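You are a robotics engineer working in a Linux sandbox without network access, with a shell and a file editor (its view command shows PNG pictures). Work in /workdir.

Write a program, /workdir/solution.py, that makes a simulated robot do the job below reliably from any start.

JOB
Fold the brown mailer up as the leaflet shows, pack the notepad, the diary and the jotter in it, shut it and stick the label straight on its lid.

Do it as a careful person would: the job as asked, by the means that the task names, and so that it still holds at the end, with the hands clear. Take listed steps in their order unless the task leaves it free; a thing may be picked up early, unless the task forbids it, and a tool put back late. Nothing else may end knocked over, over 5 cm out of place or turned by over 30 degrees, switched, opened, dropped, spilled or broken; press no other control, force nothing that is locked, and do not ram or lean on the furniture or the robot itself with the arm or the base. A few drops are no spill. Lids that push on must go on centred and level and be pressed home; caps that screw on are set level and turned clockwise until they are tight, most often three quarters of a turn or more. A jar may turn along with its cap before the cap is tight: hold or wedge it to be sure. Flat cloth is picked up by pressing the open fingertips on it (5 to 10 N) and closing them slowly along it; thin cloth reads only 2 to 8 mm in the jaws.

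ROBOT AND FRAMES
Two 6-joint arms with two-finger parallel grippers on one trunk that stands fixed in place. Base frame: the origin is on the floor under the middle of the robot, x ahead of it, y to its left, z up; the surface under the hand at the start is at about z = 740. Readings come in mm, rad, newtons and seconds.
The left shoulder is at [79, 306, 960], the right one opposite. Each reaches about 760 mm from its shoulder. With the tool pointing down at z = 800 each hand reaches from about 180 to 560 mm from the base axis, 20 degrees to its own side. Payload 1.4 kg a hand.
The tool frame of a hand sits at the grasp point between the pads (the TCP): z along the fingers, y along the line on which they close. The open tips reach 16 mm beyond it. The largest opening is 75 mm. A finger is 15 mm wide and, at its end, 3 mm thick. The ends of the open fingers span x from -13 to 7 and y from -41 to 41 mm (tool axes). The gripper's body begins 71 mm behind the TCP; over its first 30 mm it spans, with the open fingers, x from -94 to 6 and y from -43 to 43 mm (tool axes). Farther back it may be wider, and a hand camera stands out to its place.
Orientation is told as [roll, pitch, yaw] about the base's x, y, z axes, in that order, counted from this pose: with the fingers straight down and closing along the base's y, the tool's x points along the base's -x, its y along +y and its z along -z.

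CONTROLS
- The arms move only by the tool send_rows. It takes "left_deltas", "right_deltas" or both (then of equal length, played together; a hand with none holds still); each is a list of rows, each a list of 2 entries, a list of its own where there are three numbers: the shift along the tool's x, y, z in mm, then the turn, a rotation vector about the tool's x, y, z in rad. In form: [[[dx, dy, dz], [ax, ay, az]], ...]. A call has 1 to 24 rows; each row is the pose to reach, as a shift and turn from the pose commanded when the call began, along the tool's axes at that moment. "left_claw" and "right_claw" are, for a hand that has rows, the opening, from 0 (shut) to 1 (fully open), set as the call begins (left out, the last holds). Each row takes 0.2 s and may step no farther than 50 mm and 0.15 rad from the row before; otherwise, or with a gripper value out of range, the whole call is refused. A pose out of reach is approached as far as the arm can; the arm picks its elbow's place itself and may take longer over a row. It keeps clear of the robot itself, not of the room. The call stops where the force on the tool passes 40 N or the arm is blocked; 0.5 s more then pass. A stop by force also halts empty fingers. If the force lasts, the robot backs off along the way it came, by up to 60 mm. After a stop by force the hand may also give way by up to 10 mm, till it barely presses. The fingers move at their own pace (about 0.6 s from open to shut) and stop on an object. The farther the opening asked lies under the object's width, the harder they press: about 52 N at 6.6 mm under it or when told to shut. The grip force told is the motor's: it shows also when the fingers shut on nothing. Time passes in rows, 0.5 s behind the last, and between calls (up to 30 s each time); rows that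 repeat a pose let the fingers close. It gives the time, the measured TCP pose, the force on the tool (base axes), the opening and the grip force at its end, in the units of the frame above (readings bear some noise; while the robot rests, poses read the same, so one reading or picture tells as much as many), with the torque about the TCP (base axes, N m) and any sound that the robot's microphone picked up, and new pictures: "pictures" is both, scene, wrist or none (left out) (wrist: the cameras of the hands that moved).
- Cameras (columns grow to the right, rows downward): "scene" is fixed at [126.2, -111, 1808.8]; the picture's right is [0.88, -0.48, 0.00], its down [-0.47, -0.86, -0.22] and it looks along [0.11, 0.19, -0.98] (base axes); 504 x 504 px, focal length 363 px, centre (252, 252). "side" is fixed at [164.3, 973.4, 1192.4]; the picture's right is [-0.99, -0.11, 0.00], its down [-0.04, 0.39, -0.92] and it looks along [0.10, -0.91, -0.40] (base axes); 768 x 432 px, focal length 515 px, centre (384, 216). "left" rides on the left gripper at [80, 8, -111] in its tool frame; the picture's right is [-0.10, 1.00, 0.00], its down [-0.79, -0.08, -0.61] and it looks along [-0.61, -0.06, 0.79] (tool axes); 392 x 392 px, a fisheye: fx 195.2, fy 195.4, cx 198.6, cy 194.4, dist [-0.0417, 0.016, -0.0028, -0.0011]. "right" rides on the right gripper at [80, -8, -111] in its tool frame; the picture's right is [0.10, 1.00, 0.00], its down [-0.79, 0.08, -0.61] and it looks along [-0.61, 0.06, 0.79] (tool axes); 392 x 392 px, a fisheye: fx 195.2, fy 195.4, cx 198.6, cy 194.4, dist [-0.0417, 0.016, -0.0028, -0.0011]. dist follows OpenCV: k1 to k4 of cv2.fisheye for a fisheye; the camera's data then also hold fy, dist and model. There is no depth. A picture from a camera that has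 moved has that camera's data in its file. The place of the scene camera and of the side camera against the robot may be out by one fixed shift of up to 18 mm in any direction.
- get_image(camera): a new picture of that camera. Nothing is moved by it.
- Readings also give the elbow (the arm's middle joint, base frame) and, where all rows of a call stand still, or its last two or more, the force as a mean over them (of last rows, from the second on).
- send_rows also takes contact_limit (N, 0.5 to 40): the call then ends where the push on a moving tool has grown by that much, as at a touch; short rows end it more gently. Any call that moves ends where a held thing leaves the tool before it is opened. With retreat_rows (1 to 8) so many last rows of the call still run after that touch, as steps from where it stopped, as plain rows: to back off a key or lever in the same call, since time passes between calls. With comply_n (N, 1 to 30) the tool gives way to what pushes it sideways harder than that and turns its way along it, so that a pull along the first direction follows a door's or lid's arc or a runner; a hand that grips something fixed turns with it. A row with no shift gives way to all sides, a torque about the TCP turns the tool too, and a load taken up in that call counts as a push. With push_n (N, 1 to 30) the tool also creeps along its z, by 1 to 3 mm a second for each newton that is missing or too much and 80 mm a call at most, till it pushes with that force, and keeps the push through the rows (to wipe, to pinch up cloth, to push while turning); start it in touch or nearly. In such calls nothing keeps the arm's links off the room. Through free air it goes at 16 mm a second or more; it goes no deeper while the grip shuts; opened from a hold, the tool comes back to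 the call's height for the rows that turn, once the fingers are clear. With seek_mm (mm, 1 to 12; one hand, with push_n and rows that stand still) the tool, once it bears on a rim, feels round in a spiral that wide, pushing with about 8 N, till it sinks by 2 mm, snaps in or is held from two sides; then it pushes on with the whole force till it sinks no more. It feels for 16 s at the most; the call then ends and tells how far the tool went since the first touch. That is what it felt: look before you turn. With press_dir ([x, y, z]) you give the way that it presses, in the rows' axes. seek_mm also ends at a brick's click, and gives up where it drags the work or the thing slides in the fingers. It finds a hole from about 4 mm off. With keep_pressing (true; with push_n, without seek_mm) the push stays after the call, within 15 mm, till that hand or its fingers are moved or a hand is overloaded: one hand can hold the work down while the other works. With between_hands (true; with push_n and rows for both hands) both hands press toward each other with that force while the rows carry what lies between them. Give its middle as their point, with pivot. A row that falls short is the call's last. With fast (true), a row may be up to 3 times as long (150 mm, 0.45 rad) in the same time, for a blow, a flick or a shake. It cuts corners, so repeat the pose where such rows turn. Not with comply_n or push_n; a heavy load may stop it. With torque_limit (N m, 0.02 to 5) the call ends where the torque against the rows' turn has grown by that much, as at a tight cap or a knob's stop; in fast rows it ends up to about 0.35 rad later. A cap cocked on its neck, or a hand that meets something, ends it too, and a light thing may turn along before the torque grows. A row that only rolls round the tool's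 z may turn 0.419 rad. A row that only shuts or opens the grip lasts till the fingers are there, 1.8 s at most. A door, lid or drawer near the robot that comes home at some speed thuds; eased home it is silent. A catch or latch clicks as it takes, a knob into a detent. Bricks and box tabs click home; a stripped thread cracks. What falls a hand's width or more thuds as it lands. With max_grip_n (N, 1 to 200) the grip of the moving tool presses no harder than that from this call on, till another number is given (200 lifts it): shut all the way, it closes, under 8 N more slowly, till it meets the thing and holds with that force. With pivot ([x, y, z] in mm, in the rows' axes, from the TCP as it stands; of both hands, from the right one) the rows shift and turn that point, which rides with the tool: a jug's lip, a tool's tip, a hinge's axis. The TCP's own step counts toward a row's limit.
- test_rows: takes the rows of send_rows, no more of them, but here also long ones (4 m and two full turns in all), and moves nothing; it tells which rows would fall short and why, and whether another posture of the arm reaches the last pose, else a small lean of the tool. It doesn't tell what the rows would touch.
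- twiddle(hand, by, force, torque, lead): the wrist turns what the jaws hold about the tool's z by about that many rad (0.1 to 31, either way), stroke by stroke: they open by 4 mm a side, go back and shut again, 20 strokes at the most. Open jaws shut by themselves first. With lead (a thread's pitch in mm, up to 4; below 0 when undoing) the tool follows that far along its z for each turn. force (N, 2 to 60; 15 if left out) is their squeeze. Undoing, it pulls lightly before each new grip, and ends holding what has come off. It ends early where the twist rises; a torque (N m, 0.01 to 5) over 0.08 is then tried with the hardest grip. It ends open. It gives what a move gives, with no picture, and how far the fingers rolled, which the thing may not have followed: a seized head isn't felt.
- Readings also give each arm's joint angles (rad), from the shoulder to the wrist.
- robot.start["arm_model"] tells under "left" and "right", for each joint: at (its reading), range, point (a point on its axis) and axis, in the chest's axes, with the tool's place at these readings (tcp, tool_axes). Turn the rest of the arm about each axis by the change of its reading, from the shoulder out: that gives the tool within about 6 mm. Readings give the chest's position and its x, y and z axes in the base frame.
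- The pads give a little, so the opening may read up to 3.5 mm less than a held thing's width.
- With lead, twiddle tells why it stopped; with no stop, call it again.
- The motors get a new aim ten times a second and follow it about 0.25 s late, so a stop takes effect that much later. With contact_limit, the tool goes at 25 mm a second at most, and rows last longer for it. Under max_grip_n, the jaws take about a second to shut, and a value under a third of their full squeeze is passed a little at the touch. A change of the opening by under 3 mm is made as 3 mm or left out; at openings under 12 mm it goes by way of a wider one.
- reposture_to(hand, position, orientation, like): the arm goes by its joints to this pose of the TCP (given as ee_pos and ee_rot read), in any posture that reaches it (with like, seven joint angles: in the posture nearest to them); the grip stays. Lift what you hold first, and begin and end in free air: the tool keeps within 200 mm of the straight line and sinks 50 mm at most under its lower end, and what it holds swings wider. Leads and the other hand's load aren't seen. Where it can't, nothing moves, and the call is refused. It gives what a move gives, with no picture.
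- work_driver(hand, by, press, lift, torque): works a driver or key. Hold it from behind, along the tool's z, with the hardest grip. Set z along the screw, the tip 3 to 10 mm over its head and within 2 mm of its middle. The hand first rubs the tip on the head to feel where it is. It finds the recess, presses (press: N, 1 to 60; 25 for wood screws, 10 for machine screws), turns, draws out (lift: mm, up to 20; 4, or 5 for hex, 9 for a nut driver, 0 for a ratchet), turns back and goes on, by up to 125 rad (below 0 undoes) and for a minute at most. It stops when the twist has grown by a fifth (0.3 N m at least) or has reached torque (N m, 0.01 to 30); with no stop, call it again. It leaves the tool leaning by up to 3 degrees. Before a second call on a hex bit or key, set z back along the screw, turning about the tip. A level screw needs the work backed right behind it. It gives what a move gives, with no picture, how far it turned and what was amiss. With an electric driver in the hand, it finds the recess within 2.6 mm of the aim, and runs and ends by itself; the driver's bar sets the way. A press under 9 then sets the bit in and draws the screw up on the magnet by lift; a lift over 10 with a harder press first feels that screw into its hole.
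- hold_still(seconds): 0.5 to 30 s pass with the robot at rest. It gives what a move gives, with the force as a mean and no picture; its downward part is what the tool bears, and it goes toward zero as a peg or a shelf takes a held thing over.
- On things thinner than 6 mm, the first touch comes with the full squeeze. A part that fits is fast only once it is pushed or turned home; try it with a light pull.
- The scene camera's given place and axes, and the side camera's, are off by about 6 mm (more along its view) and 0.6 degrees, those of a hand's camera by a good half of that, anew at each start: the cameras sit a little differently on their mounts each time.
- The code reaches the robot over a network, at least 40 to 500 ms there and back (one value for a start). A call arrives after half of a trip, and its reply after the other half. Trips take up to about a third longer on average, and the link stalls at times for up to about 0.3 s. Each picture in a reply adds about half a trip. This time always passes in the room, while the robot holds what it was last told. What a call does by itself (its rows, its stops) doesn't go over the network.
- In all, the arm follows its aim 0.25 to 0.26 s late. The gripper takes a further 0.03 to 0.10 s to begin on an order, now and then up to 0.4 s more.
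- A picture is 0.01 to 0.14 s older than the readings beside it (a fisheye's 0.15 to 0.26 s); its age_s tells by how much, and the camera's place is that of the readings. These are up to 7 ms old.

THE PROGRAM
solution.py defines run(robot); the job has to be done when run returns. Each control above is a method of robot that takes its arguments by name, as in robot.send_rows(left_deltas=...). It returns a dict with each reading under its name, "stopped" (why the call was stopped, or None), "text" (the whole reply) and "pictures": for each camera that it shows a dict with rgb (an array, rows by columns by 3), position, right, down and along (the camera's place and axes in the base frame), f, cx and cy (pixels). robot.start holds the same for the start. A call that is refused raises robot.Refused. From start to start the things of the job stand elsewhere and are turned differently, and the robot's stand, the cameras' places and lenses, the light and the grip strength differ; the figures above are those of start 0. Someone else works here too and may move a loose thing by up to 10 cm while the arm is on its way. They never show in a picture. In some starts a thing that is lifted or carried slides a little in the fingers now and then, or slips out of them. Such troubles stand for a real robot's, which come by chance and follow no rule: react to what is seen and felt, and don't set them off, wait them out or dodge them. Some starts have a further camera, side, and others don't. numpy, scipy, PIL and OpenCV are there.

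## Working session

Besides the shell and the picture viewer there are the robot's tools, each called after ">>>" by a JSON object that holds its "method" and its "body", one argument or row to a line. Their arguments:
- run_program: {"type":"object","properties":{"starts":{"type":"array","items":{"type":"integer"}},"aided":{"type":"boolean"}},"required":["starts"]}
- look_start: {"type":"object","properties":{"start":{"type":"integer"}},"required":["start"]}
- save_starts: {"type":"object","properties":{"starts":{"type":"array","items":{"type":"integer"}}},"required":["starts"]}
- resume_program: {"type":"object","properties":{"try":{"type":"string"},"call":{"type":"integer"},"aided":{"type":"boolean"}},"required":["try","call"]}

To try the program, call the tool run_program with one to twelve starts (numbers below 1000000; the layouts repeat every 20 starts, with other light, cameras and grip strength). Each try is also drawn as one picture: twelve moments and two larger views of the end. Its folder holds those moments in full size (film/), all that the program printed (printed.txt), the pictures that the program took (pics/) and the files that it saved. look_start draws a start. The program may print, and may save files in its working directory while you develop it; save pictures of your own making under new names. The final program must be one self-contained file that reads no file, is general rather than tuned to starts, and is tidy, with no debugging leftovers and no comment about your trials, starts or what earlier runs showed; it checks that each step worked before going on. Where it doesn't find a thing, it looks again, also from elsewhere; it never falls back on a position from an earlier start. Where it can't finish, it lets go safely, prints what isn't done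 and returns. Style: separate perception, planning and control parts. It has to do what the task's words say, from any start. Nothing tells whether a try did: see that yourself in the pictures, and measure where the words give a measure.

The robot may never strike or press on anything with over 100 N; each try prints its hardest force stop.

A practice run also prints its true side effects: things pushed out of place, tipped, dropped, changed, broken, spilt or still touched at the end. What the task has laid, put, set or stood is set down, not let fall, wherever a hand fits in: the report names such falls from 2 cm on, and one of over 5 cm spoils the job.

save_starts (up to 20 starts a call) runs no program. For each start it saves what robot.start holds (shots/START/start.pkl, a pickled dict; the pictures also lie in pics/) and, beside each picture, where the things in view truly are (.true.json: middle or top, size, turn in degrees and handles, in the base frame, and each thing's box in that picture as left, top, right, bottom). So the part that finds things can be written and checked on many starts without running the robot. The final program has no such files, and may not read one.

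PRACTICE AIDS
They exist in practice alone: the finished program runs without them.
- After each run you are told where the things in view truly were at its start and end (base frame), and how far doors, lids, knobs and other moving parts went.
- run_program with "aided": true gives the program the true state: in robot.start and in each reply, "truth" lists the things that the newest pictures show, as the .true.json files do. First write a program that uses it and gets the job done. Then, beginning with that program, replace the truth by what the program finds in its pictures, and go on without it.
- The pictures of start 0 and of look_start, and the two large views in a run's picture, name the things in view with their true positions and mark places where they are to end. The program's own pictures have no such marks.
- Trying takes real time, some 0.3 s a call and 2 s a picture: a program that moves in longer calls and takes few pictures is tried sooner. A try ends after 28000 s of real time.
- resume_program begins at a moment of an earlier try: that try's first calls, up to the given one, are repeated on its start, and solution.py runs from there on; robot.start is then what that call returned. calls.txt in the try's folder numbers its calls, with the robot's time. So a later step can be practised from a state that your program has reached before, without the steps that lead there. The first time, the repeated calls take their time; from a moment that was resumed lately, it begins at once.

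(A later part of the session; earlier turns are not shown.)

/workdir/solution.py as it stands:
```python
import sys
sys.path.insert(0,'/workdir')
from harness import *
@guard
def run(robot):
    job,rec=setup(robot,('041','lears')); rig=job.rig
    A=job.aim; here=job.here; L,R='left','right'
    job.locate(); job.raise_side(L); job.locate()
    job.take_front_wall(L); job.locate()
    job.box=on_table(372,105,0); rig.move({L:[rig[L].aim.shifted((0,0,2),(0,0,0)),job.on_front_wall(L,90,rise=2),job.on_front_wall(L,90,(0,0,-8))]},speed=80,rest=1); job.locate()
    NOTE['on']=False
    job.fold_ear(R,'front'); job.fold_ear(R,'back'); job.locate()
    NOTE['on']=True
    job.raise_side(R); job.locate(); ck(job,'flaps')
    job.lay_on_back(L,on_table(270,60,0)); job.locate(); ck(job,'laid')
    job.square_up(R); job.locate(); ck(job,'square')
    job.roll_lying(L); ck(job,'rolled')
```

```bash
cd /workdir && wc -l src/*.py harness.py solution.py clr.py && cat src/a_geometry.py src/b_arm.py src/e_control.py
```

```text
  169 src/a_geometry.py
  122 src/b_arm.py
  179 src/c_vision.py
   96 src/d_scene.py
  154 src/e_control.py
  342 src/g_job.py
  100 harness.py
   17 solution.py
   48 clr.py
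 1227 total
"""Fold a roll-end mailer, pack three books into it, shut it and label it.

Lengths are in mm and angles in degrees unless a name says otherwise.  The
mailer's frame has its origin under the middle of the floor panel, u toward
the lid, v to the left and z up.
"""
import re

import cv2
import numpy as np
from scipy import ndimage
from scipy.optimize import least_squares
from scipy.spatial.transform import Rotation

# =============================================================================
# Geometry
# =============================================================================

TABLE_Z = 740.0
HANDS = ("left", "right")
SIDE = {"left": 1, "right": -1}
OTHER = {"left": "right", "right": "left"}
TOOL_DOWN = np.diag([-1.0, 1.0, -1.0])


def vec(*a):
    return np.array(a, float)


def unit(v):
    return np.asarray(v, float) / np.linalg.norm(v)


def rot(w):
    """Rotation matrix of a rotation vector (rad)."""
    x, y, z = w
    angle = (x * x + y * y + z * z) ** 0.5
    if angle < 1e-12:
        return np.eye(3)
    k = np.array([[0, -z, y], [z, 0, -x], [-y, x, 0]]) / angle
    return np.eye(3) + np.sin(angle) * k + (1 - np.cos(angle)) * (k @ k)


def rotvec(matrix):
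    return Rotation.from_matrix(matrix).as_rotvec()


def rx(deg):
    return rot((np.radians(deg), 0, 0))


def ry(deg):
    return rot((0, np.radians(deg), 0))


def rz(deg):
    return rot((0, 0, np.radians(deg)))


def wrap(deg, period=360.0):
    return (deg + period / 2) % period - period / 2


class Pose:
    """A rigid motion: a rotation R, then a shift p."""

    def __init__(self, p=(0, 0, 0), R=None):
        self.p = np.array(p, float)
        self.R = np.eye(3) if R is None else R

    def __matmul__(self, other):
        return Pose(self.p + self.R @ other.p, self.R @ other.R)

    def __call__(self, points):
        return np.asarray(points, float) @ self.R.T + self.p

    def inv(self):
        return Pose(-self.R.T @ self.p, self.R.T)

    def shifted(self, d):
        return Pose(self.p + d, self.R)

    def toward(self, other, share):
        turn = rotvec(self.R.T @ other.R)
        return Pose(self.p + share * (other.p - self.p), self.R @ rot(share * turn))

    def gap(self, other):
        """Distance (mm) and angle (rad) to another pose."""
        return np.linalg.norm(other.p - self.p), np.linalg.norm(rotvec(self.R.T @ other.R))

    @property
    def yaw(self):
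        return np.degrees(np.arctan2(self.R[1, 0], self.R[0, 0]))


def on_table(x, y, yaw):
    return Pose((x, y, TABLE_Z), rz(yaw))


# ---- The die-cut blank ------------------------------------------------------
< truncated lines 175-191 >
..."front": ("floor", (-59, 0), (0, 1),
                  both_sides([(-106.5, 0.01), (-107.8, 5), (-111.5, 8.7), (-116.5, 10), (-116.5, 105), (-59, 105)])),
        "back": ("floor", (59, 0), (0, -1), both_sides([(59, 105), (117, 105)])),
        "lid": ("back", (117, 0), (0, -1), both_sides([(117, 97.5), (231, 97.5)])),
        "tuck": ("lid", (231, 0), (0, -1), both_sides([(231, 92.5)] + arc(263.5, 72.5, 20, 90, 0))),
    }
    ear = [(61.5, 105), (61.5, 155), (65, 159.5), (100, 159.5), (114, 135), (115, 105)]
    flaps = {
        "front ear": ("front", 105, [(-u, v) for u, v in ear]),
        "back ear": ("back", 105, ear),
        "outer": ("floor", 108.2, [(-59, 108.2), (-59, 166.3), (59, 166.3), (59, 108.2)]),
        "top": ("outer", 166.3, [(-56, 166.3), (-56, 173.2), (56, 173.2), (56, 166.3)]),
        "inner": ("top", 173.2, [(-56, 173.2), (-53, 228.5), (53, 228.5), (56, 173.2)]),
        "wing": ("lid", 97.5, [(119.5, 97.5), (125, 113), (135, 126), (150, 137), (169, 146), (207.5, 146),
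                               (225, 97.5)]),
    }
    for hand, s in SIDE.items():
        for name, (parent, v, outline) in flaps.items():
            parent = f"{hand} {parent}" if parent in flaps else parent
            panels[f"{hand} {name}"] = (parent, (0, s * v), (s, 0), [(a, s * b) for a, b in outline])
    return panels


PANELS = die_cut()
CREASES = [name for name in PANELS if name != "floor"]


def panel_poses(folds):
    """Where each panel's flat coordinates go, in the mailer's frame, at these crease angles."""
    poses = {}
    for name, (parent, point, axis, _) in PANELS.items():
        if parent is None:
            poses[name] = Pose()
            continue
        R = rot(np.radians(folds.get(name, 0.0)) * vec(*axis, 0))
        pivot = vec(*point, CARD / 2)
        poses[name] = poses[parent] @ Pose(pivot - R @ pivot, R)
    return poses


def outline_samples(outline, spacing):
    """Points along a polygon, with the outward normal at each."""
    corners = np.array(outline, float)
    following = np.roll(corners, -1, 0)
    sense = np.sign(np.sum(corners[:, 0] * following[:, 1] - corners[:, 1] * following[:, 0]))
    points, normals = [], []
    for a, b in zip(corners, following):
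        length = np.linalg.norm(b - a)
        count = int(round(length / spacing))
        for i in range(count):
            points.append(a + (b - a) * (i + 0.5) / count)
            normals.append(sense * vec(b[1] - a[1], a[0] - b[0]) / length)
    return np.array(points), np.array(normals)


# =============================================================================
# The arm's model
# =============================================================================

JOINTS = [0, 1, 3, 4, 5, 6]                                  # the third listed joint is a dummy
STIFFNESS = vec(80, 80, 80, 12, 12, 12)                      # N m / rad
FRICTION = np.radians([0.26, 0.75, 0.55, 0.42, 0.44, 0.40])  # how far a moving joint trails its aim
TIP = vec(2, 0, 16)                                          # the shut fingertips in the tool's frame
FULL_OPENING = 75.0


def camera_mount(hand):
    s = SIDE[hand]
    axes = np.column_stack([(-0.097 * s, 0.9953, 0), (-0.7875, -0.0767 * s, -0.6115), (-0.6086, -0.0595 * s, 0.7913)])
    return Pose((80.3, 7.9 * s, -111.3), Rotation.from_matrix(axes).as_matrix())


def nudge(x):
    """A small rigid motion from three shifts and three turns."""
    return Pose(x[:3], rot(np.radians(x[3:6])))


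class ArmModel:
    """Kinematics of one arm, as its motors tell it and, after calibration, as it truly is.

    errors: joint offsets (6), camera mount (6), arm base (6), sag under gravity (5).
    """

    ERROR_MEAN = np.r_[np.zeros(16), -0.8, 0, 0.05, 0.04, 0.25, 0.5, 0.4]
    ERROR_SIGMA = np.r_[[1.5] * 6, [3.0] * 3, [0.4] * 3, [4.0] * 3, 1.0, 1.5, 0.5, 0.03, 0.05, 0.15, 0.4, 0.3]

    def __init__(self, start, hand):
        model = start["arm_model"][hand]
        chest = Pose(start["chest position"], np.array(start["chest axes"], float).T)
        self.at = np.array(model["at"])[JOINTS]
        self.low, self.high = np.array(model["range"])[JOINTS].T
        self.points = chest(np.array(model["point"])[JOINTS])
        self.axes = np.array([unit(a) for a in np.array(model["axis"])[JOINTS]]) @ chest.R.T
        self.home = chest @ Pose(model["tcp"], Rotation.from_matrix(np.array(model["tool_axes"]).T).as_matrix())
        self.mount = camera_mount(hand)
        self.errors = self.ERROR_MEAN.copy()

    def chain(self, q):
        """The tool's pose, and a point on and the direction of each joint's axis."""
        R, shift = np.eye(3), np.zeros(3)
        points, axes = np.empty((6, 3)), np.empty((6, 3))
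        for i in range(6):
            points[i], axes[i] = R @ self.points[i] + shift, R @ self.axes[i]
            R = R @ rot(self.axes[i] * (q[i] - self.at[i]))
            shift = points[i] - R @ self.points[i]
        return Pose(shift, R) @ self.home, points, axes

    def told(self, q):
        return self.chain(q)[0]

    def gravity_torque(self, q):
        tool, points, axes = self.chain(q)
        centres = np.array([points[0], (points[1] + points[2]) / 2, (points[2] + points[3]) / 2,
                            points[4], points[5], tool((-40, 0, -85))])
        weights = np.triu(np.ones((6, 6))) * vec(0, 1.3, 1.0, 0.45, 0.4, 0.7) * 9.81e-3
        lever = weights @ centres - weights.sum(1)[:, None] * points
        return lever[:, 0] * axes[:, 1] - lever[:, 1] * axes[:, 0]

    def true(self, q, errors=None, torque=None):
        e = self.errors if errors is None else errors
        torque = self.gravity_torque(q) if torque is None else torque
        sag = np.r_[0, e[18:22] * torque[1:5], e[22] * np.tanh(torque[5] / 0.05)]
        base = Pose(self.points[0]) @ nudge(e[12:18]) @ Pose(-self.points[0])
        return base @ self.told(q + np.radians(e[:6] + sag))

    def camera(self, q, errors=None, torque=None):
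        e = self.errors if errors is None else errors
        return self.true(q, e, torque) @ self.mount @ nudge(e[6:12])

    def solve(self, target, seed, forward=None, margin=0.0):
        """Joint angles that bring the tool to a pose, and what is left over (mm)."""
        q = np.array(seed, float)
        for _ in range(40):
            tool, points, axes = self.chain(q)
            now = forward(q) if forward else tool
            miss = np.r_[target.p - now.p, 200 * rotvec(target.R @ now.R.T)]
            if np.linalg.norm(miss) < 0.05:
                break
            J = np.hstack([np.cross(axes, tool.p - points), 200 * axes]).T
            step = J.T @ np.linalg.solve(J @ J.T + 25 * np.eye(6), miss)
            q = np.clip(q + step * min(1.0, 0.4 / np.abs(step).max()), self.low + margin, self.high - margin)
        return q, np.linalg.norm(miss)

    def give(self, q, aim):
        """How far the soft joints must be aimed beyond q to exert the aim's force and torque."""
        tool, points, axes = self.chain(q)
        return (np.cross(axes, tool(aim.point) - points) @ aim.force + axes @ aim.torque) * 1e-3 / STIFFNESS


def hand_axes(yaw=0.0, forward=0.0, left=0.0):
    """The tool turned by yaw about the vertical, its fingers then swung forward and to the left."""
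    swing = np.radians(vec(left, -forward, 0))
    return rot(swing) @ rz(yaw) @ TOOL_DOWN


class Aim:
    """Where a point of the tool shall be, how the tool is turned, and what force it shall exert there."""

    torque = np.zeros(3)

    def __init__(self, place, R, force=(0, 0, 0), point=TIP, torque=(0, 0, 0)):
        self.place, self.R = np.array(place, float), R
        self.force, self.point, self.torque = (np.array(a, float) for a in (force, point, torque))

    @property
    def pose(self):
        return Pose(self.place - self.R @ self.point, self.R)

    def toward(self, other, share):
        here = Pose(self.pose(other.point), self.R).toward(Pose(other.place, other.R), share)
        return Aim(here.p, here.R, self.force + share * (other.force - self.force), other.point,
                   self.torque + share * (other.torque - self.torque))

    def shifted(self, d, force=None):
        return Aim(self.place + d, self.R, self.force if force is None else force, self.point)


# =============================================================================
# Control
# =============================================================================

class Failed(Exception):
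    """A step did not work."""


class Blocked(Failed):
    """A move was stopped or fell short."""


class Arm:
    """One arm's state: what was read last, what is aimed at and what was commanded for it."""

    def __init__(self, start, hand):
        self.hand = hand
        self.model = ArmModel(start, hand)
        self.q = self.model.at.copy()
        self.read(start)
        self.restart()

    def read(self, reply):
        h = self.hand
        R = Rotation.from_euler("xyz", reply[f"{h}_ee_rot"]).as_matrix() @ TOOL_DOWN
        self.reading = Pose(reply[f"{h}_ee_pos"], R)
        self.q = self.model.solve(self.reading, np.array(reply[f"{h}_joint angles"])[JOINTS])[0]
        self.width = reply[f"{h}_width"]
        self.force = np.array(reply[f"{h}_ft_force"], float)

    def restart(self):
        """Take the arm's present place as its aim and its command."""
        self.command = self.reading
        self.aim_q, self.slack = self.q.copy(), np.zeros(6)
        self.aim = Aim(self.tip(), self.pose.R)

    @property
    def pose(self):
        return self.model.true(self.q)

    def tip(self, point=TIP):
        return self.pose(point)

    def commands(self, aims):
        """For each aim: the joints it needs, the lead against their friction, and the pose to command."""
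        q, slack, out = self.aim_q, self.slack, []
        for aim in aims:
            new, miss = self.model.solve(aim.pose, q, self.model.true, margin=0.02)
            if miss > 3:
                raise Blocked(f"the {self.hand} hand cannot reach {aim.place.round()}")
            slack = np.clip(slack + (new - q) / np.radians(0.2), -1, 1)
            q = new
            joints = q + FRICTION * slack + self.model.give(q, aim)
            out.append((aim, q, slack, self.model.told(np.clip(joints, self.model.low, self.model.high))))
        return out


class Rig:
    """Both arms, moved by true poses and forces."""

    ROW_TIME, ROW_SHIFT, ROW_TURN, ROWS = 0.2, 48.0, 0.145, 24

    def __init__(self, robot):
        self.robot = robot
        self.arms = {hand: Arm(robot.start, hand) for hand in HANDS}
        self.cameras = set(robot.start["pictures"])
        self.heard = ""

    def __getitem__(self, hand):
        return self.arms[hand]

    def picture(self, camera):
        return Picture(camera, self.robot.get_image(camera=camera)["pictures"][camera])

    def move(self, paths, speed=200.0, claws=None, rest=0, **options):
        """Run the hands together through their lists of aims; claws are openings in mm."""
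        paths = {h: p if isinstance(p, list) else [p] for h, p in paths.items()}
        rows = self._rows(paths, speed)
        plan = {h: self[h].commands(aims + aims[-1:] * rest) for h, aims in rows.items()}
        self._send(plan, claws or {}, options)

    def grip(self, hand, opening, rows=3, **options):
        arm = self[hand]
        self._send({hand: [(arm.aim, arm.aim_q, arm.slack, arm.command)] * rows}, {hand: opening}, options)

    def settle(self, hands, tolerance=1.0, tries=3):
        """Work off what friction has left between hands in free air and their aims."""
        for attempt in range(tries):
            plan = {}
            for arm in (self[h] for h in hands):
                if np.linalg.norm(arm.tip(arm.aim.point) - arm.aim.place) < tolerance:
                    continue
                left = arm.aim_q - arm.q
                ahead = arm.model.solve(arm.command, arm.q)[0] - arm.q
                lead = np.where(np.sign(ahead) == np.sign(left), np.abs(ahead), 0.9 * FRICTION)
                lead = np.clip(lead, 0.7 * FRICTION, 2.0 * FRICTION) * np.sign(left)
                lead = np.where(np.abs(left) > np.radians(0.07), lead, 0.0)
                plan[arm.hand] = [(arm.aim, arm.aim_q, np.clip(lead / FRICTION, -1, 1),
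                                   arm.model.told(arm.aim_q + lead))] * 2
            if not plan:
                return
            self._send(plan, {}, {})

    def _rows(self, paths, speed):
        rows = {h: [] for h in paths}
        now = {h: self[h].aim for h in paths}
        for leg in range(max(map(len, paths.values()))):
            goals = {h: path[min(leg, len(path) - 1)] for h, path in paths.items()}
            count = 1
            for h, goal in goals.items():
                shift, turn = Pose(now[h].pose(goal.point), now[h].R).gap(Pose(goal.place, goal.R))
                count = max(count, shift / min(speed * self.ROW_TIME, 40.0), turn / 0.12,
                            np.linalg.norm(goal.force - now[h].force) / 3.0)
            count = int(np.ceil(count))
            for h, goal in goals.items():
                rows[h] += [now[h].toward(goal, (i + 1) / count) for i in range(count)]
            now = goals
        return rows

    def _split_long_rows(self, plan):
        last = {h: self[h].command for h in plan}
        out = {h: [] for h in plan}
        for row in zip(*plan.values()):
            row = dict(zip(plan, row))
            gaps = np.array([last[h].gap(row[h][3]) for h in plan])
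            count = max(1, int(np.ceil((gaps / (self.ROW_SHIFT, self.ROW_TURN)).max())))
            for h in plan:
                out[h] += [row[h][:3] + (last[h].toward(row[h][3], (i + 1) / count),) for i in range(count)]
                last[h] = row[h][3]
        return out

    def _send(self, plan, claws, options):
        plan = self._split_long_rows(plan)
        self.heard = ""
        for first in range(0, len(next(iter(plan.values()))), self.ROWS):
            call = dict(options)
            for h, rows in plan.items():
                steps = [self[h].command.inv() @ row[3] for row in rows[first:first + self.ROWS]]
                call[f"{h}_deltas"] = [[s.p.tolist(), rotvec(s.R).tolist()] for s in steps]
                if h in claws:
                    call[f"{h}_claw"] = float(np.clip(claws[h] / FULL_OPENING, 0, 1))
            reply = self.robot.send_rows(**call)
            self.heard += reply["text"]
            for arm in self.arms.values():
                arm.read(reply)
            if reply["stopped"] or "out of reach" in reply["text"]:
                for h in plan:
                    self[h].restart()
                raise Blocked(reply["stopped"] or re.search(r".*out of reach.*", reply["text"]).group())
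            for h, rows in plan.items():
                arm = self[h]
                arm.aim, arm.aim_q, arm.slack, arm.command = rows[first:first + self.ROWS][-1]
```

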